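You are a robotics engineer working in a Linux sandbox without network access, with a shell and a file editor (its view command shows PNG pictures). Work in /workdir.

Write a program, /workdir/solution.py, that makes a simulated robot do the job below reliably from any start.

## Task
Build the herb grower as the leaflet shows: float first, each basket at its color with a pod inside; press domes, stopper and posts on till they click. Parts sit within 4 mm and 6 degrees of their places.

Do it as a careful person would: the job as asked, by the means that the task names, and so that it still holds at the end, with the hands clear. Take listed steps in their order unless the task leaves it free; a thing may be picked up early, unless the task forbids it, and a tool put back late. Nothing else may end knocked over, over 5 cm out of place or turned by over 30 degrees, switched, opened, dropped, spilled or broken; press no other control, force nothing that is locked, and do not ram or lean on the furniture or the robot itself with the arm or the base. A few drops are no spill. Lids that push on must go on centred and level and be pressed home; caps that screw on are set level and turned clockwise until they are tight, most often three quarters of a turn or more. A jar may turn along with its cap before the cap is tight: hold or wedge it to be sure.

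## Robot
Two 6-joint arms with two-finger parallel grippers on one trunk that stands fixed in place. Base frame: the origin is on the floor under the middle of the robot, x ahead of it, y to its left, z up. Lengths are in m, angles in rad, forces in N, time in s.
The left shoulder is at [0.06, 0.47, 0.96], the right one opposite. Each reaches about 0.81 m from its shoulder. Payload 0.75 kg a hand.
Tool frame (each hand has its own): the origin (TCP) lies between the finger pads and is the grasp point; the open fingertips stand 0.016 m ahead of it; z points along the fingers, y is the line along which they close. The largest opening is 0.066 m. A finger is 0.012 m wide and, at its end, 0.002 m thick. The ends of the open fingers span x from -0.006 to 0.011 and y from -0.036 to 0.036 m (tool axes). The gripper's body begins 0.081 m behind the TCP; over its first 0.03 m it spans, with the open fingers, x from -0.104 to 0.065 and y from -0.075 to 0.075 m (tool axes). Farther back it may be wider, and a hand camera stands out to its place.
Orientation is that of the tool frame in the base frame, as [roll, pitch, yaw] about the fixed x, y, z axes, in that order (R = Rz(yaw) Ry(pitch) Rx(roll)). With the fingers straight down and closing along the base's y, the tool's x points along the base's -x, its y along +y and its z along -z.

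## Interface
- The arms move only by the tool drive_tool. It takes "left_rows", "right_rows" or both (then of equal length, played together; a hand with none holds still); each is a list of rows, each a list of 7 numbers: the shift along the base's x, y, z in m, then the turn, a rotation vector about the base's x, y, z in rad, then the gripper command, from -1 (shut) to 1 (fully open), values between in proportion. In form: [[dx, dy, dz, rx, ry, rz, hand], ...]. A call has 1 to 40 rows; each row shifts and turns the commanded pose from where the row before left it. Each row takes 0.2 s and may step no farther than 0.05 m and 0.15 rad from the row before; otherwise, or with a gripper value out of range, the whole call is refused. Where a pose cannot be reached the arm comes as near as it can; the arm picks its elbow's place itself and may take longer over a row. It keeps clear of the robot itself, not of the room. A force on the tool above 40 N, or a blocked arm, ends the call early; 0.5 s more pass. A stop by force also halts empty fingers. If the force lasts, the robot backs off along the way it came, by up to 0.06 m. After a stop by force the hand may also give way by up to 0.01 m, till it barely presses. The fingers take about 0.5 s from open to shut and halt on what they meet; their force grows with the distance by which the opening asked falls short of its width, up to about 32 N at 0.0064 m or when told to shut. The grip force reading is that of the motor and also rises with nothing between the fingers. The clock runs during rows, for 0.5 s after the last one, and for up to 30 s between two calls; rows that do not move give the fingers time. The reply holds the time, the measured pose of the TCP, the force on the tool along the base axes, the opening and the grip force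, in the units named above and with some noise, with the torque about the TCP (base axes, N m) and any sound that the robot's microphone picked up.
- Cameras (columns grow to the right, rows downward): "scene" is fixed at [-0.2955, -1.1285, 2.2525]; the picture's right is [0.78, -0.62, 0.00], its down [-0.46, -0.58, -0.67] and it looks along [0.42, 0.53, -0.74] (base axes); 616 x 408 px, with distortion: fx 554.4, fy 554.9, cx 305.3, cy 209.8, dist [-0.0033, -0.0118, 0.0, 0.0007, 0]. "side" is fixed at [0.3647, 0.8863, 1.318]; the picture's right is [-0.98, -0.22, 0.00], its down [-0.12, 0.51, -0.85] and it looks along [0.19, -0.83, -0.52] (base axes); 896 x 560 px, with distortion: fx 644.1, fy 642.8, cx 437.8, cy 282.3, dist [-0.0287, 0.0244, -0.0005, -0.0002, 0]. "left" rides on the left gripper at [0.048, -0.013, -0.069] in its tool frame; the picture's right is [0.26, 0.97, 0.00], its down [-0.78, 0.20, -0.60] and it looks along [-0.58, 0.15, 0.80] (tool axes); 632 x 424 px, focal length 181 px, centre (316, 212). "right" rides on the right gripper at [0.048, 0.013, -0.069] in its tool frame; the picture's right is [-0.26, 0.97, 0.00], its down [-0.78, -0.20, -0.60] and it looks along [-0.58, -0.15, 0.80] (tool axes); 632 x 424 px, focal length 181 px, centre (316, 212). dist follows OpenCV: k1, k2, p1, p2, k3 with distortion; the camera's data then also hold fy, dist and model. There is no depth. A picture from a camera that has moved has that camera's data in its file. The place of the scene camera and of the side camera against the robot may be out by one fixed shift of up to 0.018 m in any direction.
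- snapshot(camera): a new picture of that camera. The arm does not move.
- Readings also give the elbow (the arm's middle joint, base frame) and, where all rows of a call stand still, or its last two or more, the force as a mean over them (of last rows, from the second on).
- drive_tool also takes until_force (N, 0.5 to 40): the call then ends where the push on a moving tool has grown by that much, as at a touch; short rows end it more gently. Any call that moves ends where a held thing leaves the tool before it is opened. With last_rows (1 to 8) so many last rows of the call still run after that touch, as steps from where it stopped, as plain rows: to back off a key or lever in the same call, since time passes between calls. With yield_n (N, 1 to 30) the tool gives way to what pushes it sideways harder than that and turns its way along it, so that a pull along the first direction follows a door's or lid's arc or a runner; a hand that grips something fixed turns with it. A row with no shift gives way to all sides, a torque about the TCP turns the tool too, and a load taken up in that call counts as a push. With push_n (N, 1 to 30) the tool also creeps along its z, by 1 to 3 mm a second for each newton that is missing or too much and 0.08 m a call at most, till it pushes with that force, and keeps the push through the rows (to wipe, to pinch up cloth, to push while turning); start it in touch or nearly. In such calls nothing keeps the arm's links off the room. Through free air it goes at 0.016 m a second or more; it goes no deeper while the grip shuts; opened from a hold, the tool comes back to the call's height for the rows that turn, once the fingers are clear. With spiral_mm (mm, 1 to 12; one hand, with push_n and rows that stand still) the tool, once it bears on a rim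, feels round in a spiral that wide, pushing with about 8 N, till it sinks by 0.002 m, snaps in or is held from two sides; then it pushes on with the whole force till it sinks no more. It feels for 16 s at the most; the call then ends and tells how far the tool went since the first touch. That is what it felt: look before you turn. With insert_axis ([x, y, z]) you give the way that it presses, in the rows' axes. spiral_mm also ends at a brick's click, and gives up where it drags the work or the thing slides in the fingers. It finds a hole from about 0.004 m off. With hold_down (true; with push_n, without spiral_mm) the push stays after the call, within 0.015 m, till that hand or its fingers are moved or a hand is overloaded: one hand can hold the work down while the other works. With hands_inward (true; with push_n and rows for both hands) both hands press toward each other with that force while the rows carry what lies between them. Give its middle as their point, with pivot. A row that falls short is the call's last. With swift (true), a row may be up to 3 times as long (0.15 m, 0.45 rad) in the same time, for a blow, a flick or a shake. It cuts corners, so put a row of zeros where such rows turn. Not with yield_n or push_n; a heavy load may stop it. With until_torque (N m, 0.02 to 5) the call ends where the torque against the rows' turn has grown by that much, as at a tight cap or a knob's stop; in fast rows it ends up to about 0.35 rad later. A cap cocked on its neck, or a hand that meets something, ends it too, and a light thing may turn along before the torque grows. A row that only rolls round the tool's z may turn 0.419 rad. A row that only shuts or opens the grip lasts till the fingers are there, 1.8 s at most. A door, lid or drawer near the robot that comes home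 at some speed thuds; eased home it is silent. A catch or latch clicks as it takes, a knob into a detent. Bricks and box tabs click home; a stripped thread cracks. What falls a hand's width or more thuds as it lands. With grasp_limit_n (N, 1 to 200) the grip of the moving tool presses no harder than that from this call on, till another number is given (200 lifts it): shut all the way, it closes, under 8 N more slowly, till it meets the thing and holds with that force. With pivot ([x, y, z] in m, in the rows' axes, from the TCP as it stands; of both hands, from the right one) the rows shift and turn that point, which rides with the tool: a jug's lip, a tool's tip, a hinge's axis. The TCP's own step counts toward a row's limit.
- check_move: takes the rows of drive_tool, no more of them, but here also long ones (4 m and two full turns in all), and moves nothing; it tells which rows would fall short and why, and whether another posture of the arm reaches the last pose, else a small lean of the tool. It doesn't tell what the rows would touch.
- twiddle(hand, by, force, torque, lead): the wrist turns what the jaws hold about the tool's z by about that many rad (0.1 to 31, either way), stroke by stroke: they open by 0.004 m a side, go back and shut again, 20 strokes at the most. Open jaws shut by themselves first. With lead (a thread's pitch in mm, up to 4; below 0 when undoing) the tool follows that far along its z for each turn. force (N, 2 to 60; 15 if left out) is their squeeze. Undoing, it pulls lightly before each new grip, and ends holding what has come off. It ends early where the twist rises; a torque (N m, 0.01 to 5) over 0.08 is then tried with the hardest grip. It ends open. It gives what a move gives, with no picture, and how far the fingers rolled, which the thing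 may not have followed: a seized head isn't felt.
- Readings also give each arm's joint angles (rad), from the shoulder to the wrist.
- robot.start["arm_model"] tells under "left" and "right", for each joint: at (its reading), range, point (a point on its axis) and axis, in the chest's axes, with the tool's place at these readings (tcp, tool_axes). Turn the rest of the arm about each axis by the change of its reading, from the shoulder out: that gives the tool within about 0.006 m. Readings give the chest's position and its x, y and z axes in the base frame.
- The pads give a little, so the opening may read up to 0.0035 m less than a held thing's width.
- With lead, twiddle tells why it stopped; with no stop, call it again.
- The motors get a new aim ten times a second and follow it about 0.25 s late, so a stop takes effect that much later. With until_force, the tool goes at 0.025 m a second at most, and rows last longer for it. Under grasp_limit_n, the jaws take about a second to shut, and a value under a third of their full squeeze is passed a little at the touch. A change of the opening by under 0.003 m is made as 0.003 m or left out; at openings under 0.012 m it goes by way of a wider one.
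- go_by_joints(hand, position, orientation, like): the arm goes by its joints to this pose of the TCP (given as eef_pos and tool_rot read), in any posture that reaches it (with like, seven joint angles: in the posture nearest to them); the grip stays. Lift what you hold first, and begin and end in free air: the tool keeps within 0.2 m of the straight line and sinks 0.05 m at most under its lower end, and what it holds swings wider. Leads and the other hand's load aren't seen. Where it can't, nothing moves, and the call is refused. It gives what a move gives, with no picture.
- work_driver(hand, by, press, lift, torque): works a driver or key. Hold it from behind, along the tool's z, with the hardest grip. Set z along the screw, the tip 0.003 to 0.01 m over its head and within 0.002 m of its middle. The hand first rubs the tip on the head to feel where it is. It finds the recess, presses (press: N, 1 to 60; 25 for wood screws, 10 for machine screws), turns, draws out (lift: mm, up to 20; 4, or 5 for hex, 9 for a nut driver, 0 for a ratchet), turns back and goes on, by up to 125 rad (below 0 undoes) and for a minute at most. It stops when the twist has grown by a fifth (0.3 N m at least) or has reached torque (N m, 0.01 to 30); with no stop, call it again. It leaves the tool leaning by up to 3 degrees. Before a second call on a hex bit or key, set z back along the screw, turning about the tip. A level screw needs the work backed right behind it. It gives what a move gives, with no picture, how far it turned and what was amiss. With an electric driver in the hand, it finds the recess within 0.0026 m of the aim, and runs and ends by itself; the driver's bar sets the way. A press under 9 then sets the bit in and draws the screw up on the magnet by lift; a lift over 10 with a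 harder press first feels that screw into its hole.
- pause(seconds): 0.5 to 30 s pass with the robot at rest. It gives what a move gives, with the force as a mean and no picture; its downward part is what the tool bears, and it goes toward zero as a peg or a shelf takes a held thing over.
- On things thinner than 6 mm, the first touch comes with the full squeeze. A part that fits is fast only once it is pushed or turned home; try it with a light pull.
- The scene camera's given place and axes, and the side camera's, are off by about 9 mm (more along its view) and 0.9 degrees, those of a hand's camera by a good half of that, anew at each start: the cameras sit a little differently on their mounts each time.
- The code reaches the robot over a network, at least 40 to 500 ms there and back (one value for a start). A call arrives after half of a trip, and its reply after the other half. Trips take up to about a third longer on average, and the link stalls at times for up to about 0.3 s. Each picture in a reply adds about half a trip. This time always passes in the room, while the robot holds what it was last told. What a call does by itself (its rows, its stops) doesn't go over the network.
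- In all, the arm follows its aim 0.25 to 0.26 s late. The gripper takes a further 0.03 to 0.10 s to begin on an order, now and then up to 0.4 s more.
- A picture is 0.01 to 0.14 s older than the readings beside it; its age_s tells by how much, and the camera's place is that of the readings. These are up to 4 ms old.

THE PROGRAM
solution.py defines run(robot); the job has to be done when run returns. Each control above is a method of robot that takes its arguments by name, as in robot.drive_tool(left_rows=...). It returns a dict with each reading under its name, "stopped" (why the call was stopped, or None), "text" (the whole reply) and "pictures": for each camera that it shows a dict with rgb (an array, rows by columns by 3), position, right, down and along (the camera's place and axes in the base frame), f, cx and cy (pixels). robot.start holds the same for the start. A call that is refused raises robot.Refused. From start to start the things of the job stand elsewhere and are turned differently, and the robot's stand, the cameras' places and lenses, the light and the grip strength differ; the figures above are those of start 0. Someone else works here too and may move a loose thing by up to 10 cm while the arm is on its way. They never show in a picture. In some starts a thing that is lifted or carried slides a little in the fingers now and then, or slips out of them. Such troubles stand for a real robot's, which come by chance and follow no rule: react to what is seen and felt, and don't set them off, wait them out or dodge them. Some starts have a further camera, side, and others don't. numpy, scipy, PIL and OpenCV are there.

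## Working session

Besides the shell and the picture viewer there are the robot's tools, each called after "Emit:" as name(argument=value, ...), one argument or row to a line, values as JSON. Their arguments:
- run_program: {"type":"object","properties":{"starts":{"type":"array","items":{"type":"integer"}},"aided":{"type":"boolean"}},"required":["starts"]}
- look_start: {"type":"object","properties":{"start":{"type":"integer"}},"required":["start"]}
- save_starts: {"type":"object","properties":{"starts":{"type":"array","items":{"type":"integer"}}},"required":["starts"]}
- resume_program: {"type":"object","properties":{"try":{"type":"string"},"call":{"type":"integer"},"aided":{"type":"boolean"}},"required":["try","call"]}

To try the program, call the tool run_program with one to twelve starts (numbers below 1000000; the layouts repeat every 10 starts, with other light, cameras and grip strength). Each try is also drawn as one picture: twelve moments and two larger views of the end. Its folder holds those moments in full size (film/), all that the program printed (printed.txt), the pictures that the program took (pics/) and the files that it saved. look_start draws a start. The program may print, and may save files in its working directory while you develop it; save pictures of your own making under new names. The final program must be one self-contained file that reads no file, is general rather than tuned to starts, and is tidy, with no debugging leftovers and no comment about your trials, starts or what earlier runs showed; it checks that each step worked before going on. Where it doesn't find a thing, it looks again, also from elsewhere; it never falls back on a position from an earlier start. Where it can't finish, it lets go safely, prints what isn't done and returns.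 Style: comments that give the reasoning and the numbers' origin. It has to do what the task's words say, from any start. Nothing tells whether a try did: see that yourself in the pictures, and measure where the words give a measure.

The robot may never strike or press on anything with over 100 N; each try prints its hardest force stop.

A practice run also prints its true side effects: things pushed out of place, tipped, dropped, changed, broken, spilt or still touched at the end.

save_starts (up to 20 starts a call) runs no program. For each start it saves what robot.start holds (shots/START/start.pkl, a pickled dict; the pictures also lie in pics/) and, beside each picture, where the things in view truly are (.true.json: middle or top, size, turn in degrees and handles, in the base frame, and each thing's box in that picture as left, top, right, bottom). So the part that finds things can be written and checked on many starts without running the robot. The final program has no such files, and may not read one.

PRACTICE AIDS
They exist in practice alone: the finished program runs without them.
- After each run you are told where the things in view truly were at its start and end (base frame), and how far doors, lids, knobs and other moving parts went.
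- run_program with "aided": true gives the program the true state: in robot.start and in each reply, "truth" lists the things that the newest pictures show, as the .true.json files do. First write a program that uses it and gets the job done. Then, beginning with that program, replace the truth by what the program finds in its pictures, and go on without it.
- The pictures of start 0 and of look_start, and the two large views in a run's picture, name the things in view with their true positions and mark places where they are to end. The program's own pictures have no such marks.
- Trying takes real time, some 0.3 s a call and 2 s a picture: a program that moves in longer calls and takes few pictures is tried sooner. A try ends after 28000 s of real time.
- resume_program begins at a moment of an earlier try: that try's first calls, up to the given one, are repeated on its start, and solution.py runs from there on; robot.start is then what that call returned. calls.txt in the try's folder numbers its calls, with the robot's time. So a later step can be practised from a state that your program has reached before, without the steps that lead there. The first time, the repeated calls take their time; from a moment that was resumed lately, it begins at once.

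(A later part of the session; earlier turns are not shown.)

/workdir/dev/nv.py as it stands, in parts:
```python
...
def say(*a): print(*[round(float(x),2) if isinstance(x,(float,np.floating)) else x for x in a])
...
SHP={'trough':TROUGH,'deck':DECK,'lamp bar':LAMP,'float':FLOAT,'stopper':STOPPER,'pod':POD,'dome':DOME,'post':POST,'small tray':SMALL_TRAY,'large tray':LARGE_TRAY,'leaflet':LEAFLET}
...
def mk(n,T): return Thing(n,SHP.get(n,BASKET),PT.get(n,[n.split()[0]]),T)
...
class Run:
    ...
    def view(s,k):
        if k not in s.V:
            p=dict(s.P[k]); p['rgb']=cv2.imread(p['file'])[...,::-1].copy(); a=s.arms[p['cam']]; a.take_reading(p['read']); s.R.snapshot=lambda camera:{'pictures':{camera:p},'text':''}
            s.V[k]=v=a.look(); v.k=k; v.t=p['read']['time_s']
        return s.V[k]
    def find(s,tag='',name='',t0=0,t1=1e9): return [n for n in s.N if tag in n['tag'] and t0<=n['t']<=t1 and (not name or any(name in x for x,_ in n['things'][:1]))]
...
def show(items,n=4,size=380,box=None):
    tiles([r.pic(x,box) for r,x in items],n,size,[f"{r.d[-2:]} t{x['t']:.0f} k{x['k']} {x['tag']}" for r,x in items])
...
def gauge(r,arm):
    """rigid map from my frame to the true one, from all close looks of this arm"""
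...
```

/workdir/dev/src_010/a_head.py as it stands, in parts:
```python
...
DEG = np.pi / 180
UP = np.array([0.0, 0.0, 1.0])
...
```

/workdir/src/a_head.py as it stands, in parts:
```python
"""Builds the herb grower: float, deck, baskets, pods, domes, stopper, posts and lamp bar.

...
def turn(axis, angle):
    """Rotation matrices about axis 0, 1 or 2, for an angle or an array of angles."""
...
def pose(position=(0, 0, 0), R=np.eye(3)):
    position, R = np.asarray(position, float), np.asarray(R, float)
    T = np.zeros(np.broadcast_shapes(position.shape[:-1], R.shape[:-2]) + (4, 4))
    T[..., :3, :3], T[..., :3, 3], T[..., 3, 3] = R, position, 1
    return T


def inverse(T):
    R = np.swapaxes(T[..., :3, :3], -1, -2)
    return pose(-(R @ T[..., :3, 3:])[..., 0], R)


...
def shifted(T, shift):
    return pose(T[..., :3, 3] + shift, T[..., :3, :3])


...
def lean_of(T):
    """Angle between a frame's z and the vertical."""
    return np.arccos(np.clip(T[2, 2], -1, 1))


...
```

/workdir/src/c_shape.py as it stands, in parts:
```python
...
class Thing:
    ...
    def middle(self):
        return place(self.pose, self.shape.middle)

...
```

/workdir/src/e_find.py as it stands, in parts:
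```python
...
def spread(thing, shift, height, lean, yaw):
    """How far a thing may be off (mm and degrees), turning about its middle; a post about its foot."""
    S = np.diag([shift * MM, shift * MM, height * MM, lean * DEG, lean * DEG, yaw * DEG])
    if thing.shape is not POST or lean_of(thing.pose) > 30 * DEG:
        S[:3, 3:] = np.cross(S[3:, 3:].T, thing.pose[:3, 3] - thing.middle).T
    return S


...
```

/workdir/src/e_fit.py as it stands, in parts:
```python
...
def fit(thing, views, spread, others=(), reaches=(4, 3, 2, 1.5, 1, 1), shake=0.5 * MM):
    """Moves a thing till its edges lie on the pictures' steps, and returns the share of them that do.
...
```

```bash
cd /workdir && for s in 58 59 53; do echo == $s; grep -n "TROUBLE\|=====\|Stopped" runs/011_start$s/out.txt | head -20; done; python dev/tr.py 011_start58 0 420 deck trough 'locate (trough|deck)|confirm (trough|deck)|in hand|pick|place|TROUBLE|short|seated|above|shut' | tail -50
```

```text
== 58
27:101 ===== float
69:206 TROUBLE the trough is not where it was
90:251 ===== deck
153:419 TROUBLE the trough is not where it was
196:554 TROUBLE the trough is not where it was
225:608 TROUBLE the deck is not where it was
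233:621 TROUBLE the deck is not where it was
241:634 TROUBLE the deck is not where it was
249:647 TROUBLE the deck is not where it was
257:660 TROUBLE the deck is not where it was
265:673 TROUBLE the deck is not where it was
273:686 TROUBLE the deck is not where it was
281:700 TROUBLE the deck is not where it was
== 59
27:98 ===== float
98:289 ===== deck
335:902 TROUBLE the deck does not go in
354:940 TROUBLE the deck is not where it was
361:956 TROUBLE the deck is not where it was
364:965 TROUBLE the trough is not where it was
388:1000 TROUBLE the trough is not where it was
395:1019 TROUBLE the trough is not where it was
402:1040 TROUBLE the trough is not where it was
409:1062 TROUBLE the trough is not where it was
416:1085 TROUBLE the trough is not where it was
423:1108 TROUBLE the trough is not where it was
== 53
27:99 ===== float
62:206 ===== deck
147:458 TROUBLE the left arm was stopped on its way (stopped in row 2 (left hand): the force on the tool passed its limit at 40 N (the readings are from after the stop); the commanded pose is now the measured one)
154:464 TROUBLE the left arm was stopped on its way (stopped in row 2 (left hand): the force on the tool passed its limit at 40 N (the readings are from after the stop); the commanded pose is now the measured one)
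174:522 TROUBLE the trough is not where it was
203:576 TROUBLE the deck is not where it was
248:677 TROUBLE the deck does not go in
337:904 TROUBLE the trough is not where it was
349:930 TROUBLE the deck is not where it was
374:970 TROUBLE the deck is not where it was
382:983 TROUBLE the deck is not where it was
428:1092 TROUBLE the deck does not go in
101 locate trough 0.8 0.6 lean 0.82 [549.9 200.3 775.6]   TRUE -4.9 -389.1 -12 yaw 175 tilt 0 z[754, 768]
101 locate deck 0.95 0.57 lean 0.12 [521.  587.2 766.5]   TRUE -4.9 -389.1 -12 yaw 175 tilt 0 z[754, 768]
145 locate trough 0.67 0.63 lean 1.32 [548.  193.9 768.1] [-2.  -6.4 -7.5]   TRUE -4.9 -389.1 -12 yaw 175 tilt 0 z[754, 768]
159 pick float left 2.9   TRUE -4.9 -389.1 -12 yaw 175 tilt 0 z[754, 768]
171 shut float 6.5 7.4 27.0 [-0.4  1.  -0.3 -3.1 -1.6 -0.8]   TRUE -4.9 -389.1 -12 yaw 175 tilt 0 z[754, 768]
173 in hand float 0 0.91 0.62 first 0.91 0.62 [0.4 0.2 0.2] [ 0.6 -0.5 -0.2] w 6.5   TRUE -4.9 -389.1 -12 yaw 175 tilt 0 z[754, 768]
173 picked float askew False False -0.9 0.91   TRUE -4.9 -389.1 -12 yaw 175 tilt 0 z[754, 768]
173 place float left True 2.14   TRUE -4.9 -389.1 -12 yaw 175 tilt 0 z[754, 768]
179 in hand float 0 0.93 0.6 first 0.93 0.6 [0.4 0.1 0.2] [ 0.3 -0.5 -0. ] w 6.5   TRUE -4.9 -389.1 -12 yaw 175 tilt 0 z[754, 768]
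179 confirm trough 0.5 1 [ 1.7  3.3 -0.3] [0.  0.  1.7]   TRUE -4.9 -389.1 -12 yaw 175 tilt 0 z[754, 768]
183 above (0, 0) [-0.3  0.3 40.1 -0.8  1.   4.4] tilt 29.26   TRUE -4.9 -389.1 -12 yaw 175 tilt 0 z[754, 768]
191 short 7.24   TRUE -4.9 -389.1 -12 yaw 175 tilt 0 z[754, 768]
195 in hand float 0 0.91 0.65 first 0.91 0.65 [0.8 0.1 0.5] [-0.3  2.9  0.3] w 6.5   TRUE -4.9 -389.1 -12 yaw 175 tilt 0 z[754, 768]
195 confirm trough 0.65 1 [ 3.  -0.6 -1.5] [ 0.   0.  -0.2]   TRUE -4.9 -389.1 -12 yaw 175 tilt 0 z[754, 768]
197 above (0, 0) [ 0.5 -0.5 40.4 -4.5 -0.  -2.3] tilt 32.75   TRUE -4.9 -389.1 -12 yaw 175 tilt 0 z[754, 768]
201 short 40.05   TRUE -4.9 -389.1 -12 yaw 175 tilt 0 z[754, 768]
206 in hand float 0 0.9 0.62 first 0.9 0.62 [ 0.7 -0.3  0.6] [-0.4  3.8  0.4] w 6.5   TRUE -4.9 -389.1 -12 yaw 175 tilt 0 z[754, 768]
206 confirm trough 0.4 1 [ 1.7  6.1 -0.4] [0.  0.  1.9]   TRUE -4.9 -389.1 -12 yaw 175 tilt 0 z[754, 768]
206 TROUBLE the trough is not where it was   TRUE -4.9 -389.1 -12 yaw 175 tilt 0 z[754, 768]
220 locate trough 0.85 0.62 lean 0.47 [549.6 200.6 772.2] [-3.   4.   5.9]   TRUE -4.9 -389.1 -12 yaw 175 tilt 0 z[754, 768]
220 place float left True 2.56   TRUE -4.9 -389.1 -12 yaw 175 tilt 0 z[754, 768]
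226 in hand float 0 0.92 0.69 first 0.92 0.69 [0.7 0.  0.5] [-0.   3.7  0.1] w 6.5   TRUE -4.9 -389.1 -12 yaw 175 tilt 0 z[754, 768]
226 confirm trough 0.8 1 [ 2.2  0.1 -0.1] [0.  0.  0.2]   TRUE -4.9 -389.1 -12 yaw 175 tilt 0 z[754, 768]
230 above (0, 0) [ 0.  -0.1 40.6  1.  -0.9  3.3] tilt 33.52   TRUE -4.9 -389.1 -12 yaw 175 tilt 0 z[754, 768]
237 short 2.15   TRUE -4.9 -389.1 -12 yaw 175 tilt 0 z[754, 768]
251 confirm trough 0.91 1 [-1.1 -0.6 -0.2] [ 0.   0.  -0.3]   TRUE -4.9 -389.1 -12 yaw 175 tilt 0 z[754, 768]
251 seated? float [0.9 0.1 1.6] 0.7 [-0.2 -0.2]   TRUE -4.9 -389.1 -12 yaw 175 tilt 0 z[754, 768]
262 locate deck 0.98 0.65 lean 0.18 [521.2 587.5 766.4] [ 0.2  0.3 -0. ]   TRUE -4.9 -389.1 -12 yaw 175 tilt 0 z[754, 768]
262 pick deck left 1.29   TRUE -4.9 -389.1 -12 yaw 175 tilt 0 z[754, 768]
270 confirm deck 0.94 1 [ 0.5  0.1 -0.1] [ 0.  0. -0.]   TRUE -4.9 -389.1 -12 yaw 175 tilt 0 z[754, 768]
274 shut deck 17.0 18.5 32.2 [ 0.5  0.6 -1.7  1.9 -2.4 -0.9]   TRUE -3.9 -389.1 -12 yaw 175 tilt 0 z[754, 769]
276 in hand deck 0 0.93 0.02 first 0.93 0.02 [ 0.  -0.3  0.6] [ 0.2 -0.6  0. ] w 17.0   TRUE -4.9 -389.1 44 yaw 175 tilt 0 z[809, 824]
276 picked deck askew False False -1.5 0.93   TRUE -4.9 -389.1 44 yaw 175 tilt 0 z[809, 824]
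276 place deck left True 0.8   TRUE -4.9 -389.1 44 yaw 175 tilt 0 z[809, 824]
290 in hand deck 0 0.86 0.66 first 0.86 0.66 [-0.   0.1  0.2] [-0.  -0.4 -0.1] w 17.0   TRUE -59.2 -80.1 120 yaw 0 tilt 1 z[885, 900]
290 confirm trough 0.77 1 [-1.2  0.5  0.1] [0.  0.  0.7]   TRUE -59.2 -80.1 120 yaw 0 tilt 1 z[885, 900]
335 in hand deck 0 0.62 0.64 first 0.62 0.64 [-0.4 -0.3 -0.2] [-1.7  3.4 -0.8] w 17.0   TRUE -6.3 -40.6 85 yaw 0 tilt 0 z[850, 866]
335 confirm trough 0.59 1 [-1.   0.5  0. ] [ 0.   0.  -0.1]   TRUE -6.3 -40.6 85 yaw 0 tilt 0 z[850, 866]
369 in hand deck 0 0.58 0.5 first 0.58 0.5 [ 0.9 -0.5 -1.5] [-1.  12.1 -0.6] w 15.2   TRUE -26.9 -31.8 90 yaw 0 tilt 0 z[856, 871]
369 confirm trough 0.63 1 [-0.8  0.7 -0. ] [ 0.   0.  -0.1]   TRUE -26.9 -31.8 90 yaw 0 tilt 0 z[856, 871]
419 in hand deck 12 0.46 0.26 first 0.33 0.32 [ 0.4 -0.1  2. ] [ 4.3  9.4 -0.8] w 13.5   TRUE -6.4 -33.6 90 yaw 1 tilt 3 z[853, 874]
419 confirm trough 0.45 1 [-1.1 -0.1  0. ] [0.  0.  0.4]   TRUE -6.4 -33.6 90 yaw 1 tilt 3 z[853, 874]
419 TROUBLE the trough is not where it was   TRUE -6.4 -33.6 90 yaw 1 tilt 3 z[853, 874]
```

```bash
cd /workdir && for n in trough deck lamp; do echo $n; grep -h "locate $n" runs/010_*/out.txt runs/011_*/out.txt | awk '$1>125' | sed 's/lamp bar/lamp/' | awk '{printf "%s ", $4}' | tr ' ' '\n' | sort -n | tr '\n' ' '; echo; done; grep -H "locate \(trough\|deck\|lamp\)" runs/010_*/out.txt runs/011_*/out.txt | sed 's/lamp bar/lamp/' | awk '$4<0.76' | cut -c6-130
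```

```text
trough
0.56 0.59 0.6 0.61 0.61 0.64 0.64 0.64 0.64 0.65 0.65 0.66 0.66 0.67 0.67 0.68 0.68 0.69 0.69 0.7 0.7 0.71 0.71 0.72 0.72 0.74 0.75 0.75 0.75 0.75 0.76 0.76 0.76 0.76 0.76 0.76 0.76 0.77 0.77 0.77 0.77 0.77 0.78 0.78 0.78 0.78 0.79 0.8 0.8 0.81 0.81 0.81 0.81 0.82 0.82 0.82 0.83 0.83 0.84 0.84 0.84 0.85 0.85 0.85 0.85 0.85 0.86 0.87 0.87 0.87 0.87 0.88 0.88 0.9 0.92 0.93 
deck
0.36 0.39 0.45 0.45 0.5 0.57 0.59 0.61 0.63 0.64 0.64 0.64 0.64 0.66 0.66 0.66 0.7 0.73 0.8 0.81 0.85 0.86 0.86 0.88 0.88 0.88 0.88 0.89 0.89 0.9 0.92 0.92 0.92 0.92 0.93 0.93 0.93 0.93 0.93 0.93 0.93 0.94 0.94 0.95 0.95 0.95 0.95 0.95 0.96 0.96 0.96 0.96 0.96 0.96 0.96 0.96 0.96 0.97 0.97 0.97 0.97 0.97 0.97 0.97 0.98 0.98 0.98 0.98 0.98 0.98 0.98 
lamp
0.49 0.53 0.55 0.8 0.81 0.81 0.85 0.85 0.86 0.87 0.87 0.87 0.88 0.88 0.88 0.88 0.88 0.9 0.9 0.9 0.92 0.92 0.95 0.96 
010_start41/out.txt:95 locate trough 0.68 0.68 lean 0.2 [499.   64.5 776.5] 
010_start41/out.txt:130 locate trough 0.65 0.63 lean 0.63 [500.8  66.1 776.4] [ 1.7  1.6 -0.1]
010_start41/out.txt:203 locate trough 0.69 0.73 lean 3.2 [481.7 102.6 767. ] [-5.   2.6 -5.4]
010_start42/out.txt:157 locate trough 0.71 0.67 lean 1.13 [497.6   4.7 772.9] [ 0.3 -0.8  0.9]
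010_start43/out.txt:1039 locate trough 0.75 0.35 lean 1.97 [492.9 160.3 770.6] [ 2.9 -0.2  0.9]
010_start43/out.txt:1047 locate deck 0.73 0.49 lean 1.26 [490.2 164.7 819.4] [-1.3  1.9  2.4]
010_start43/out.txt:1243 locate deck 0.7 0.53 lean 1.3 [489.8 164.8 819.7] [-0.9  1.4 -0.1]
010_start44/out.txt:97 locate trough 0.73 0.61 lean 0.52 [546.3 167.4 773.9] 
010_start44/out.txt:97 locate lamp 0.66 0.43 lean 0.18 [581.6 428.5 766.6] 
010_start44/out.txt:139 locate trough 0.64 0.72 lean 0.68 [547.4 167.  776. ] [ 1.1 -0.4  2.1]
010_start45/out.txt:96 locate trough 0.71 0.58 lean 0.51 [592.7 193.  770.8] 
010_start45/out.txt:96 locate lamp 0.72 0.44 lean 0.35 [573.6 429.  763.1] 
010_start45/out.txt:138 locate trough 0.72 0.75 lean 1.11 [593.9 192.5 770.8] [ 1.3 -0.5  0.1]
010_start45/out.txt:504 locate trough 0.66 0.66 lean 0.59 [527.4 210.4 771. ] [2.8 2.8 4.5]
010_start45/out.txt:570 locate trough 0.64 0.76 lean 0.6 [527.1 210.4 771.7] [-0.4 -0.   0.6]
010_start45/out.txt:641 locate trough 0.65 0.78 lean 0.51 [526.9 210.3 771.5] [-0.2 -0.  -0.2]
010_start49/out.txt:91 locate trough 0.74 0.7 lean 0.55 [494.1  89.1 770.7] 
010_start49/out.txt:158 locate trough 0.59 0.74 lean 0.47 [554.2  71.5 769.2] [ 60.  -17.3  -2.3]
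010_start50/out.txt:111 locate lamp 0.7 0.37 lean 0.32 [574.2 330.5 765.6] 
010_start50/out.txt:192 locate trough 0.74 0.75 lean 0.4 [506.7 115.9 772.1] [ 0.4 -0.4 -2. ]
011_start52/out.txt:94 locate trough 0.75 0.63 lean 0.28 [575.5   2.8 773.1] 
011_start53/out.txt:536 locate trough 0.56 0.26 lean 1.74 [485.7 161.4 766.1] [-0.9 -4.1 -2.9]
011_start53/out.txt:560 locate deck 0.66 0.63 lean 4.07 [477.8 155.3 821.8] [ -8.8 -10.2  14.8]
011_start53/out.txt:582 locate deck 0.61 0.56 lean 6.45 [477.6 154.  828.9] [-2.8  0.4 12.5]
011_start53/out.txt:702 locate trough 0.72 0.2 lean 1.46 [485.8 161.3 767.7] [0.2 0.4 1.5]
011_start53/out.txt:912 locate trough 0.68 0.22 lean 1.54 [488.5 166.9 768.9] [3.5 3.9 1.7]
011_start53/out.txt:921 locate deck 0.45 0.42 lean 2.19 [490.1 157.7 786. ] [  5.1  -5.4 -19.2]
011_start53/out.txt:954 locate deck 0.39 0.56 lean 1.67 [488.1 160.2 786.3] [-1.9  2.5  0.2]
011_start53/out.txt:977 locate deck 0.36 0.59 lean 4.78 [498.1 173.7 796.1] [10.  13.5  9.8]
011_start55/out.txt:93 locate trough 0.74 0.58 lean 0.84 [593.2 193.7 771.2] 
011_start55/out.txt:1038 locate lamp 0.55 0.36 lean 5.6 [485.8 202.8 936.4] [-27.2 -23.8  -1.1]
011_start55/out.txt:1066 locate lamp 0.49 0.36 lean 0.46 [486.5 201.2 936.8] [ 0.7 -1.6  0.4]
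011_start55/out.txt:1099 locate lamp 0.53 0.36 lean 0.76 [485.  201.1 938.9] [-1.5 -0.1  2.1]
011_start56/out.txt:94 locate lamp 0.75 0.47 lean 0.34 [518.3 483.9 764.6] 
011_start56/out.txt:509 locate trough 0.7 0.59 lean 1.13 [544.9 222.5 772.5] [ 2.2  6.8 -0.2]
011_start58/out.txt:145 locate trough 0.67 0.63 lean 1.32 [548.  193.9 768.1] [-2.  -6.4 -7.5]
011_start58/out.txt:457 locate trough 0.64 0.67 lean 2.12 [541.5 198.4 766.6] [-6.1 -3.3 -5.4]
011_start58/out.txt:582 locate trough 0.69 0.28 lean 0.98 [544.7 207.4 776.1] [2.6 9.1 9.5]
011_start58/out.txt:602 locate deck 0.59 0.69 lean 3.39 [539.2 199.2 812.7] [-2.8  1.   8.1]
011_start58/out.txt:615 locate deck 0.63 0.62 lean 4.14 [539.4 199.6 818.9] [0.2 0.3 6.2]
011_start58/out.txt:628 locate deck 0.64 0.67 lean 4.04 [539.2 199.6 818.9] [-0.2  0.1  0.1]
011_start58/out.txt:641 locate deck 0.66 0.64 lean 4.17 [539.3 199.4 818.4] [ 0.1 -0.3 -0.5]
011_start58/out.txt:654 locate deck 0.66 0.64 lean 4.13 [539.2 199.2 819.1] [-0.1 -0.2  0.7]
011_start58/out.txt:668 locate deck 0.64 0.6 lean 3.78 [539.3 199.2 819.2] [0.1 0.  0.2]
011_start58/out.txt:681 locate deck 0.64 0.67 lean 4.21 [539.4 199.5 819. ] [ 0.1  0.3 -0.3]
011_start58/out.txt:694 locate deck 0.64 0.66 lean 4.16 [539.3 199.2 819.3] [-0.1 -0.3  0.3]
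011_start59/out.txt:98 locate trough 0.73 0.68 lean 0.26 [494.7  89.4 770.9] 
011_start59/out.txt:934 locate deck 0.45 0.43 lean 1.65 [482.8 113.1 827.8] [ 1.9  5.5 10.3]
011_start59/out.txt:947 locate deck 0.5 0.37 lean 1.39 [485.   81.1 784.4] [  2.2 -31.9 -43.4]
011_start59/out.txt:983 locate trough 0.67 0.27 lean 0.3 [478.3 112.9 754.3] [  0.6  -2.2 -14.4]
011_start59/out.txt:1007 locate trough 0.61 0.26 lean 2.66 [476.8 114.6 761.7] [-1.4  1.7  7.4]
011_start59/out.txt:1028 locate trough 0.64 0.19 lean 2.21 [479.1 116.8 765.1] [2.3 2.2 3.4]
011_start59/out.txt:1050 locate trough 0.7 0.22 lean 1.29 [477.8 116.8 768.6] [-1.3  0.   3.4]
011_start59/out.txt:1073 locate trough 0.68 0.25 lean 1.13 [476.  117.7 770.6] [-1.8  0.9  2. ]
011_start59/out.txt:1096 locate trough 0.66 0.22 lean 1.28 [476.7 117.2 769. ] [ 0.7 -0.6 -1.6]
011_start60/out.txt:440 locate trough 0.6 0.72 lean 2.29 [505.6 131.4 759.3] [  2.8  -1.2 -12.7]
011_start60/out.txt:611 locate deck 0.57 0.45 lean 2.91 [449.4 117.1 819.4] [-46.5 -20.5   0. ]
011_start61/out.txt:112 locate trough 0.74 0.67 lean 0.72 [500.1  64.3 773.5] 
011_start61/out.txt:149 locate trough 0.75 0.6 lean 1.14 [501.   64.3 774.1] [0.9 0.1 0.6]
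011_start61/out.txt:171 locate trough 0.75 0.61 lean 1.16 [498.9  64.4 773.7] [-2.1  0.1 -0.4]
011_start62/out.txt:92 locate trough 0.71 0.63 lean 0.41 [575.    2.3 772.6] 
011_start62/out.txt:128 locate trough 0.75 0.5 lean 1.26 [576.    1.7 772. ] [ 1.  -0.6 -0.6]
011_start62/out.txt:405 locate trough 0.71 0.66 lean 0.78 [476.7  45.3 773.3] [ 3.5 12.6  0.7]
011_start63/out.txt:687 locate trough 0.61 0.64 lean 1.4 [495.  165.5 766.8] [ 6.3 -1.5 -2.5]
```

```bash
cd /workdir/dev && cat > t1.py <<'E'
from nv import *
items=[]
for d,t in (('011_start58',145),('011_start58',457),('011_start60',440),('010_start41',203)):
    r=Run(d); ns=r.find('inspect','trough',t-1,t+1); items+=[(r,n) for n in ns[:2]]
show(items,2,700,box=20)
E
python t1.py
```

```text
(no output)
```

View /workdir/v/a.png

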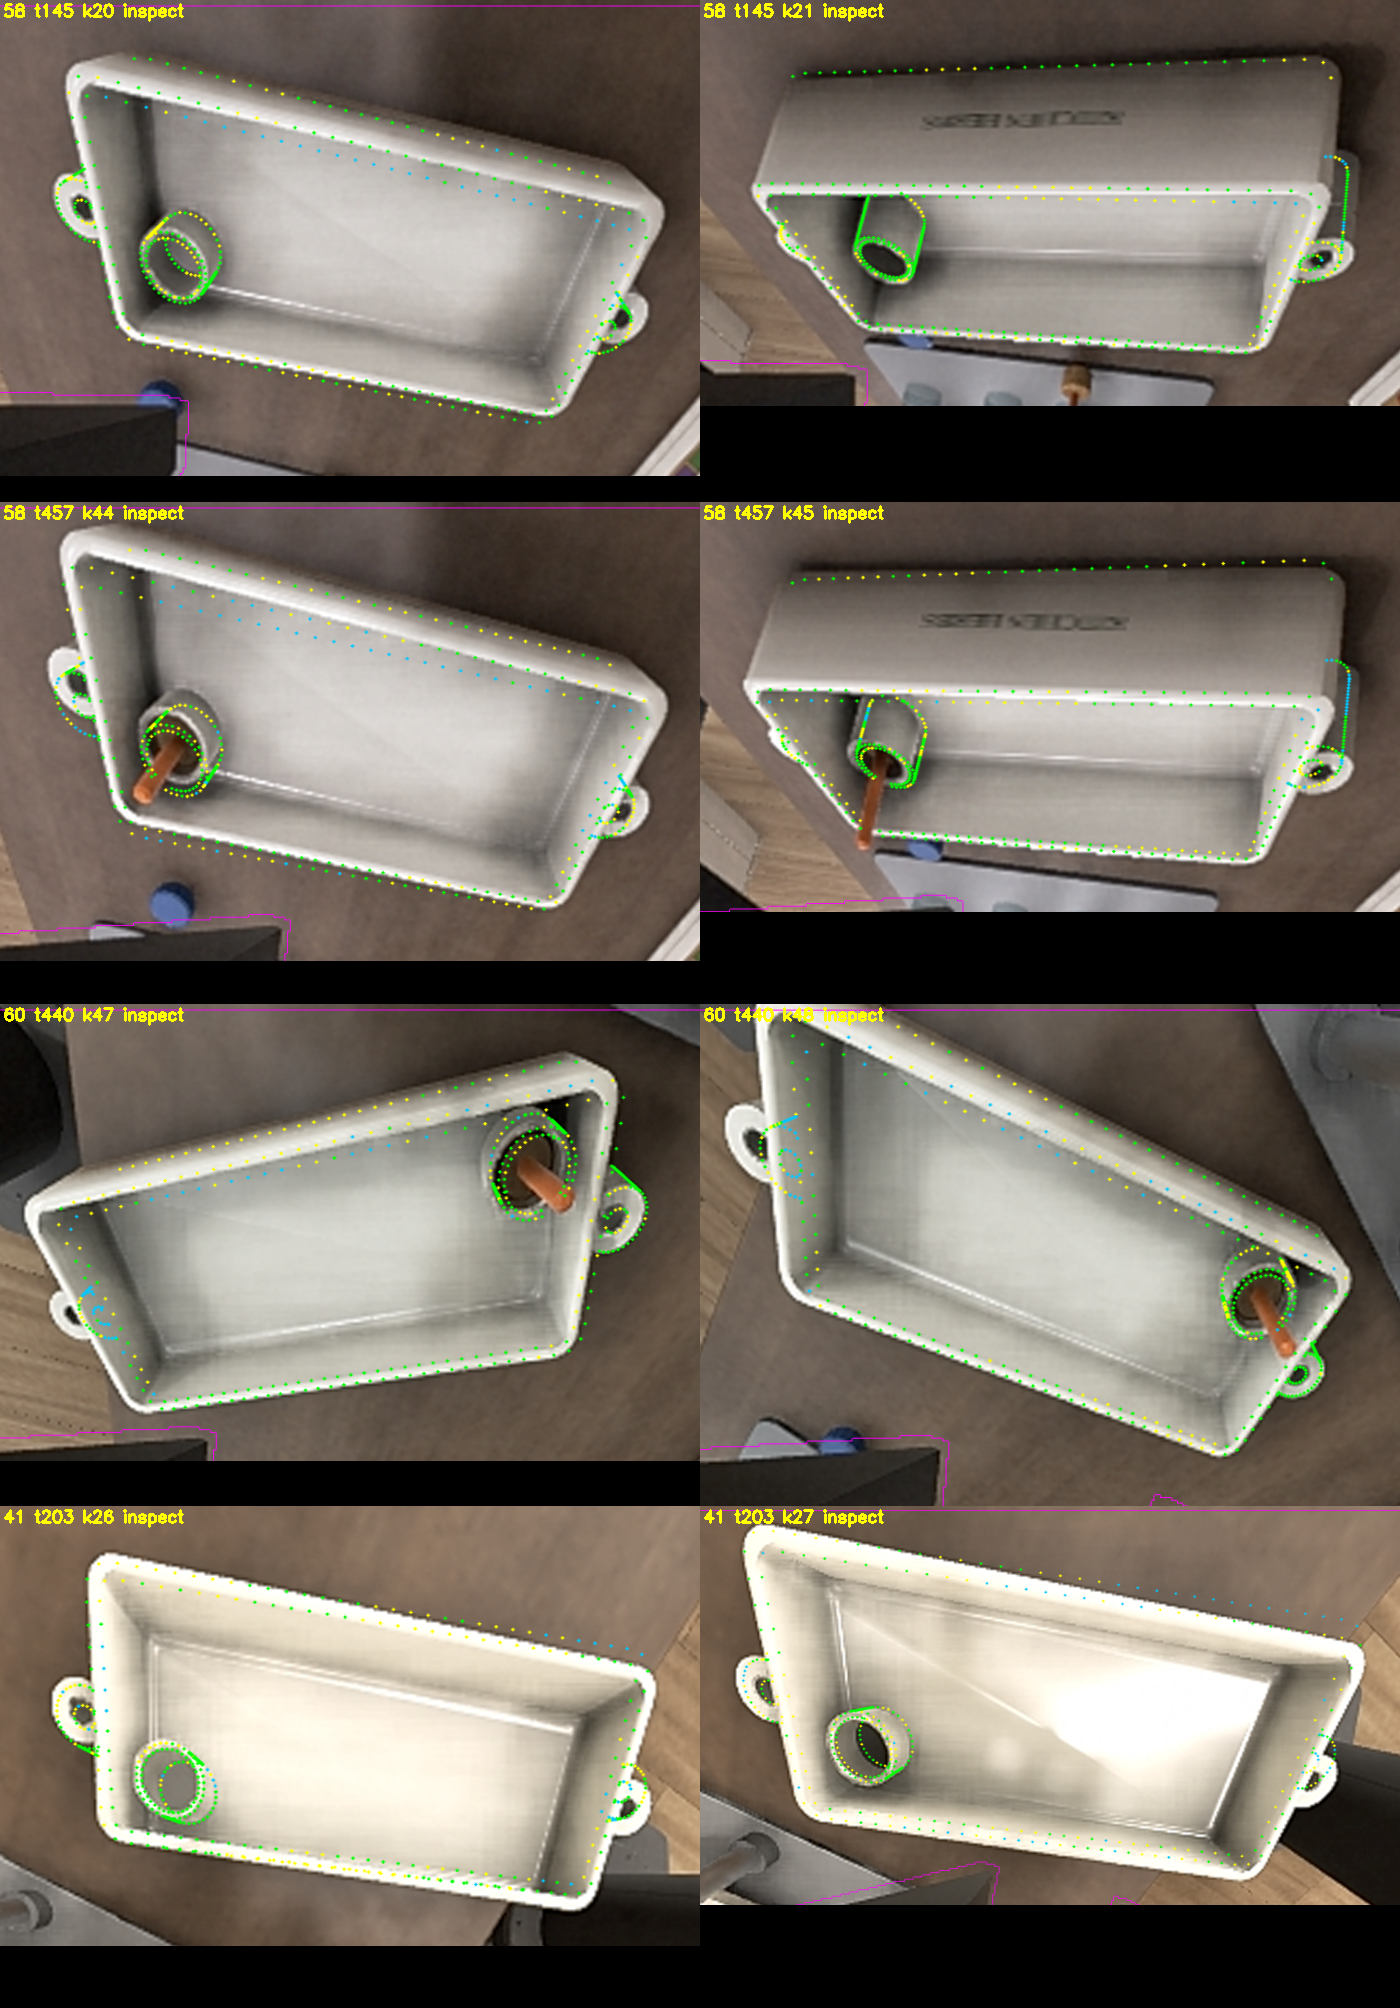

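```bash
cd /workdir/dev && cat > lg.py <<'E'
# collects long-part inspections: (run, name, views, prior pose, others, truth pose in my frame)
from nv import *
import glob,copy
def truth_pose(tr,name,G):
    sh=SHP[name]; T=pose(tr['centre'],turn(2,np.radians(tr['yaw'])))
    off={'trough':0,'deck':0.004,'lamp bar':0}[name]
    T=shifted(T,-(sh.middle[2]-off)*UP); return inverse(G)@T
def cases(pat,names=('trough','deck','lamp bar')):
    for d in sorted(glob.glob('/workdir/runs/'+pat)):
        r=Run(d); G={}
        groups={}
        for i,n in enumerate(r.N):
            if n['tag']=='inspect' and n['things'][0][0] in names: groups.setdefault((n['t'],n['things'][0][0]),[]).append(i)
        for (t,name),ii in groups.items():
            if len(ii)>3: continue
            n=r.N[ii[0]]; prev=r.N[ii[0]-1]; views=[r.view(r.N[i]['k']) for i in ii]
            arm=views[0].arm.name
            if arm not in G:
                try: G[arm]=gauge(r,arm)[0]
                except Exception as e: G[arm]=np.eye(4)
            prior=dict(prev['room'])[name]; others=[mk(*x) for x in n['room'] if x[0]!=name]
            tr=[x for k in ii for x in (r.P[r.N[k]['k']]['truth'] or []) if name.split()[0] in x['name']]
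            if not tr: continue
            yield r,t,name,views,prior,others,tr[0],truth_pose(tr[0],name,G[arm]),n
if __name__=='__main__':
  for r,t,name,views,prior,others,tr,TT,n in cases(sys.argv[1],('trough',)):
    T=n['things'][0][1]
    if TT[:3,0]@T[:3,0]<0: TT=TT@pose(R=turn(2,np.pi))
    ref=mk(name,TT); e=fit(ref,views,spread(ref,2,2,.5,1),others,(2,2,1.5,1,1))
    was=mk(name,T); e0=fit(was,views,spread(was,.01,.01,.01,.01),others,(1,))
    say(r.d[-11:],int(t),name,'ref',e,'ref-truth',(ref.middle-mk(name,TT).middle)*1000,lean_of(ref.pose)/DEG,'z',ref.pose[2,3]*1000-n['table']*1000,'| was',e0,(was.middle-ref.middle)*1000,'prior',(mk(name,prior).middle-ref.middle)*1000)
E
python lg.py '01[01]_*' | cut -c1-170
```

```text
010_start40 134 trough ref 0.85 ref-truth [ 0.2  0.1 -0.5] 0.35 z 0.38 | was 0.82 [-0.1  0.1  0. ] prior [-0.6 -0.5 -0.1]
010_start40 168 trough ref 0.8 ref-truth [-0.6 -0.  -0.2] 0.67 z 0.31 | was 0.79 [-0.2  0.2 -0.1] prior [ 61.8 -55.3   0.2]
010_start41 130 trough ref 0.7 ref-truth [ 0.6  1.5 -1.1] 0.71 z 0.52 | was 0.63 [1.2 1.  0.8] prior [-0.5 -0.6  0.9]
010_start41 173 trough ref 0.81 ref-truth [-1.  -0.2 -0.3] 0.92 z -1.84 | was 0.75 [ 0.5 -0.1 -0.3] prior [14.2 -6.2  3.4]
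010_start41 202 trough ref 0.89 ref-truth [-0.4 -0.4 -1.7] 0.48 z -3.18 | was 0.59 [ 3.  -2.6 -4.9] prior [  7.6 -31.5   0.5]
010_start41 273 trough ref 0.89 ref-truth [-0.3 -0.5 -1.5] 0.43 z -2.95 | was 0.79 [ 0.4 -0.  -1.4] prior [ 3.  -2.5 -5.1]
010_start42 131 trough ref 0.85 ref-truth [-1.   0.3  0.6] 1.44 z -0.44 | was 0.79 [-0.3 -0.2  0.1] prior [-0.5 -0.2  2.4]
010_start42 156 trough ref 0.75 ref-truth [-0.6  0.3  0.7] 0.81 z -0.58 | was 0.73 [ 0.  -0.1  0.4] prior [76.9  0.8 -0.5]
010_start42 206 trough ref 0.76 ref-truth [-0.   1.  -0.3] 0.84 z -1.63 | was 0.74 [ 0.   0.1 -0.2] prior [-0.5 -0.9  1.4]
010_start42 229 trough ref 0.76 ref-truth [-0.1  0.9 -0.2] 0.81 z -1.52 | was 0.76 [ 0.1  0.1 -0.2] prior [ 0.1  0.3 -0.3]
010_start42 252 trough ref 0.76 ref-truth [-0.   1.  -0.4] 0.87 z -1.72 | was 0.73 [ 0.1  0.2 -0.3] prior [-0.  0.  0.]
010_start42 275 trough ref 0.77 ref-truth [ 0.2  0.9 -0.5] 0.82 z -1.82 | was 0.76 [ 0.2  0.2 -0.3] prior [-0.1  0.2 -0.2]
010_start43 138 trough ref 0.87 ref-truth [-0.2 -0.9 -2.4] 0.5 z 1.32 | was 0.76 [ 0.3 -0.5  0.2] prior [-0.2  0.6 -1.1]
010_start43 1038 trough ref 0.86 ref-truth [ 0.3 -0.7 -1.4] 0.12 z 2.32 | was 0.68 [ 0.2 -3.5 -4. ] prior [-2.7 -3.4 -5. ]
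010_start44 139 trough ref 0.74 ref-truth [-0.  -0.4  0.6] 0.23 z 1.16 | was 0.63 [ 0.2 -0.2  1.2] prior [-0.9  0.2 -0.9]
010_start45 138 trough ref 0.83 ref-truth [ 0.1 -0.5 -0.6] 0.53 z -0.05 | was 0.65 [ 0.8 -0.3  0.6] prior [-0.5  0.2  0.5]
010_start45 171 trough ref 0.85 ref-truth [-0.3 -0.4 -1. ] 0.74 z -0.02 | was 0.77 [ 0.3 -0.3 -0.4] prior [ 66.6 -16.6   0.4]
010_start45 503 trough ref 0.69 ref-truth [ 0.  -0.  -0.6] 0.69 z 0.38 | was 0.62 [0.3 0.1 0.4] prior [-2.5 -2.7 -4.2]
010_start45 570 trough ref 0.65 ref-truth [-0.5 -0.2 -0.3] 0.62 z 0.72 | was 0.6 [0.5 0.2 0.7] prior [0.8 0.3 0. ]
010_start45 640 trough ref 0.65 ref-truth [-0.4 -0.1 -0. ] 0.54 z 0.93 | was 0.63 [0.3 0.1 0.3] prior [0.4 0.1 0.4]
010_start45 719 trough ref 0.85 ref-truth [-0.4 -0.3 -0.8] 0.38 z 0.16 | was 0.83 [ 0.1 -0.1 -0.3] prior [-0.4 -1.2  1.9]
010_start46 141 trough ref 0.91 ref-truth [ 0.3 -0.1 -0.9] 0.45 z 0.07 | was 0.9 [ 0.1  0.1 -0.3] prior [-0.4  0.1 -1. ]
010_start47 156 trough ref 0.79 ref-truth [-0.3 -0.2 -0.1] 0.45 z 1.13 | was 0.78 [0.2 0.1 0.2] prior [-0.2 -0.2  0.6]
010_start48 157 trough ref 0.89 ref-truth [-0.6  0.4 -1.1] 0.08 z -0.52 | was 0.78 [-0.5 -0.5 -0.2] prior [-0.2 -0.1  1.2]
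010_start49 137 trough ref 0.85 ref-truth [-0.1  0.2 -0.9] 0.62 z 1.08 | was 0.84 [ 0.1 -0.2 -0. ] prior [-0.1  0.1 -0.9]
010_start49 158 trough ref 0.64 ref-truth [-0.1  0.  -1.8] 0.57 z -0.56 | was 0.59 [ 0.2 -0.3 -0.7] prior [-59.8  17.    1.6]
010_start49 187 trough ref 0.83 ref-truth [ 0.5  0.2 -0.1] 0.51 z 1.99 | was 0.83 [ 0.3 -0.2  0.1] prior [ 74.1 -42.4  -2.6]
010_start50 150 trough ref 0.85 ref-truth [ 0.1  0.6 -0.2] 0.25 z 0.91 | was 0.84 [-0.1  0.1  0.1] prior [-0.4 -0.8 -0.7]
010_start50 192 trough ref 0.77 ref-truth [-0.6  0.1 -0.8] 0.43 z -0.19 | was 0.76 [ 0.2 -0.   0.1] prior [ 55.1 -39.2   2. ]
010_start51 140 trough ref 0.89 ref-truth [ 0.4  0.7 -1.7] 0.33 z -0.54 | was 0.82 [0.5 0.5 0.3] prior [-0.3  0.2  0.6]
010_start51 187 trough ref 0.88 ref-truth [-0.7  0.2 -0.3] 0.81 z -0.33 | was 0.84 [-0.1  0.  -0.1] prior [ 27.5 -12.4  -0.1]
011_start52 129 trough ref 0.78 ref-truth [ 0.1 -0.3  0.3] 1.01 z -0.05 | was 0.71 [ 0.6 -0.5 -0.5] prior [-0.9  0.9  0.5]
011_start52 163 trough ref 0.84 ref-truth [ 0.1  0.2 -0.4] 0.14 z -0.87 | was 0.84 [ 0.2  0.  -0.3] prior [74.8 -0.2  0.5]
011_start52 196 trough ref 0.81 ref-truth [-0.2 -0.4  0.4] 0.63 z 1.21 | was 0.75 [0.2 0.1 0.2] prior [ 24.2 -31.4  -2.3]
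011_start52 478 trough ref 0.81 ref-truth [-0.2 -0.5  0.4] 0.36 z 1.11 | was 0.74 [0.3 0.1 0.3] prior [  4.2 -12.9  -2. ]
011_start53 141 trough ref 0.79 ref-truth [-1.5 -0.2  2.2] 0.57 z -0.5 | was 0.85 [-0.9 -2.  -0.9] prior [-1.9 -0.3  0.2]
011_start53 535 trough ref 0.72 ref-truth [-1.8 -2.   0.9] 1.42 z -1.73 | was 0.59 [ 2.2  0.  -3. ] prior [ 3.   4.1 -0.2]
011_start53 702 trough ref 0.74 ref-truth [-1.2  0.5  1. ] 0.34 z -1.63 | was 0.67 [-0.4 -3.6 -1.5] prior [-0.6 -4.  -3.1]
011_start53 912 trough ref 0.69 ref-truth [ 0.8 -0.7  0.6] 1.16 z -2.05 | was 0.64 [ 0.4 -2.8  0.1] prior [-3.1 -6.6 -1.6]
011_start54 142 trough ref 0.81 ref-truth [ 0.2 -0.6  0.5] 0.36 z -0.43 | was 0.78 [0.9 0.2 1.7] prior [-1.   0.6  0.2]
011_start54 639 trough ref 0.85 ref-truth [ 0.7 -0.4  0.5] 0.09 z -0.48 | was 0.7 [ 1.8 -1.7 -1.2] prior [-0.5 -6.1 -0.8]
011_start55 135 trough ref 0.86 ref-truth [ 0.6 -0.6 -1. ] 0.56 z -0.11 | was 0.8 [ 0.2 -0.4  0.1] prior [-0.7  0.4  1. ]
011_start55 165 trough ref 0.88 ref-truth [-0.2  0.2  0.4] 0.31 z 1.59 | was 0.87 [-0.1  0.  -0.1] prior [ 68.  -33.7  -1.7]
011_start55 414 trough ref 0.88 ref-truth [-0.5 -0.3  0.3] 0.19 z 1.63 | was 0.87 [-0.1  0.1 -0.2] prior [10.6 -2.  -1. ]
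011_start56 136 trough ref 0.85 ref-truth [ 0.  -0.3 -0.4] 0.25 z 0.33 | was 0.82 [0.1 0.  0.2] prior [ 0.3  0.3 -0.3]
011_start56 509 trough ref 0.83 ref-truth [ 0.2 -0.3 -0.7] 0.24 z 0.07 | was 0.77 [0.3 0.1 0.7] prior [-1.9 -6.7  0.9]
011_start58 144 trough ref 0.85 ref-truth [ 0.6  0.6 -0.3] 0.48 z -1.98 | was 0.65 [-1.8 -4.8 -3.7] prior [0.2 1.6 3.8]
011_start58 220 trough ref 0.87 ref-truth [ 0.7  2.1 -0.6] 0.33 z -2.27 | was 0.89 [-0.2  0.4  0.7] prior [ 2.8 -3.6 -5.2]
011_start58 457 trough ref 0.93 ref-truth [0.8 1.1 0.3] 0.23 z -1.39 | was 0.57 [-2.4 -7.7 -5.8] prior [ 3.7 -4.4 -0.4]
011_start58 564 trough ref 0.68 ref-truth [1.  1.4 1.4] 0.68 z -0.3 | was 0.48 [-4.  -8.1 -6.9] prior [-4.  -8.1 -6.9]
011_start58 581 trough ref 0.73 ref-truth [0.3 2.2 1.9] 0.34 z 0.22 | was 0.7 [-0.7  0.2  2.1] prior [-3.4 -9.  -7.4]
011_start59 144 trough ref 0.88 ref-truth [-1.6  0.9  2.1] 0.54 z -0.33 | was 0.93 [-0.3  0.4  1. ] prior [-0.  -0.3 -1.5]
011_start59 182 trough ref 0.81 ref-truth [-1.2  1.2  2.1] 0.85 z -0.39 | was 0.92 [-0.5  0.9  1.7] prior [  8.2 -18.6   1.1]
011_start59 924 trough ref 0.91 ref-truth [ 0.2 -0.4  0.5] 1.14 z -2.07 | was 0.72 [ 1.3 -2.2 -1.9] prior [ 8.1 -7.1  2. ]
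011_start59 973 trough ref 0.74 ref-truth [-0.6  1.3  1.6] 0.27 z -0.95 | was 0.56 [ 2.1 -3.9 -3.1] prior [ 2.1 -3.9 -3.1]
011_start59 983 trough ref 0.78 ref-truth [-0.7  0.9  2.2] 0.82 z -0.34 | was 0.65 [  2.8  -5.6 -18.1] prior [ 2.2 -3.5 -3.7]
011_start59 1007 trough ref 0.77 ref-truth [-0.6  0.6  1.4] 0.39 z -1.18 | was 0.51 [ 1.2 -3.7 -9.8] prior [  2.6  -5.4 -17.2]
011_start59 1028 trough ref 0.72 ref-truth [0.7 0.3 0.3] 0.91 z -2.33 | was 0.65 [ 2.2 -1.1 -5.2] prior [-0.1 -3.3 -8.7]
011_start59 1049 trough ref 0.76 ref-truth [-0.4  0.9  1.5] 0.31 z -1.08 | was 0.67 [ 2.1 -1.7 -3.1] prior [ 3.3 -1.7 -6.5]
011_start59 1072 trough ref 0.72 ref-truth [-0.6  0.8  1.7] 0.87 z -0.83 | was 0.64 [ 0.4 -0.7 -1.3] prior [ 2.2 -1.6 -3.3]
011_start59 1096 trough ref 0.68 ref-truth [-0.3  0.5  0.6] 0.92 z -1.97 | was 0.63 [ 0.8 -1.  -1.8] prior [ 0.1 -0.5 -0.2]
011_start60 138 trough ref 0.8 ref-truth [0.1 0.4 0.7] 0.47 z 2.64 | was 0.77 [-0.2  0.1  0.1] prior [-0.   0.1 -2.6]
011_start60 173 trough ref 0.91 ref-truth [-0.8  0.3  0.2] 0.52 z -1.37 | was 0.88 [-0.3 -0.1  1.1] prior [ 60.  -57.7   4.1]
011_start60 440 trough ref 0.91 ref-truth [-0.9 -0.4  0.4] 0.1 z -1.24 | was 0.61 [  8.5  -2.2 -13.8] prior [ 5.7 -1.  -1.1]
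011_start60 524 trough ref 0.94 ref-truth [-0.8 -0.2  1.2] 0.02 z -0.42 | was 0.85 [ 1.7 -0.6 -4. ] prior [  8.9  -1.7 -14.6]
011_start61 149 trough ref 0.8 ref-truth [ 0.2  0.6 -0.5] 0.4 z 0.18 | was 0.7 [0.4 0.4 0.5] prior [-0.5  0.4 -0.2]
011_start61 171 trough ref 0.75 ref-truth [-0.3  0.2 -0.1] 1.16 z -0.08 | was 0.7 [-0.  -0.   0.3] prior [ 2.1 -0.1  0.7]
011_start61 186 trough ref 0.78 ref-truth [-0.4  0.3 -0.3] 1.11 z -0.19 | was 0.72 [0.  0.  0.2] prior [ 1.6 -1.1  0.5]
011_start61 202 trough ref 0.85 ref-truth [ 0.   0.5 -0.5] 0.48 z -0.47 | was 0.86 [ 0.  -0.1  0. ] prior [-0.4 -0.2  0.5]
011_start61 247 trough ref 0.75 ref-truth [-0.8  0.2  0.4] 0.85 z 0.49 | was 0.7 [ 0.  -0.1  0. ] prior [-16.4 -38.8  -0.9]
011_start61 441 trough ref 0.78 ref-truth [-0.3  0.9  0. ] 0.71 z 0.17 | was 0.75 [0.1 0.  0.1] prior [ 3.1 -3.1 -0.2]
011_start62 127 trough ref 0.79 ref-truth [-0.4  0.4  0. ] 0.72 z 0.73 | was 0.7 [ 0.7 -0.7 -0.5] prior [-0.3 -0.1  0.1]
011_start62 159 trough ref 0.79 ref-truth [-0.   0.2 -0. ] 0.53 z 0.87 | was 0.8 [ 0.  -0.1 -0.2] prior [76.8  1.2 -0.6]
011_start62 194 trough ref 0.77 ref-truth [ 0.1 -0.2  0.2] 0.54 z 1.59 | was 0.71 [ 0.2 -0.2 -0.1] prior [ 26.2 -31.2  -0.9]
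011_start62 405 trough ref 0.69 ref-truth [0.  0.5 0.4] 0.56 z 1.66 | was 0.68 [ 0.4 -0.1 -0.2] prior [ -3.1 -12.8  -0.9]
011_start63 136 trough ref 0.88 ref-truth [-1.6 -1.   0.7] 0.33 z -0.55 | was 0.76 [ 0.4 -0.6 -0. ] prior [-0.3  1.2  0.5]
011_start63 687 trough ref 0.88 ref-truth [-0.9 -0.   1.4] 0.73 z 0.16 | was 0.56 [ 3.6 -5.  -3.9] prior [-2.7 -3.5 -1.4]
011_start63 811 trough ref 0.89 ref-truth [-1.3 -0.8  1.1] 0.38 z -0.13 | was 0.69 [ 0.4 -0.7  0.6] prior [ 3.7 -4.5 -3.6]
```

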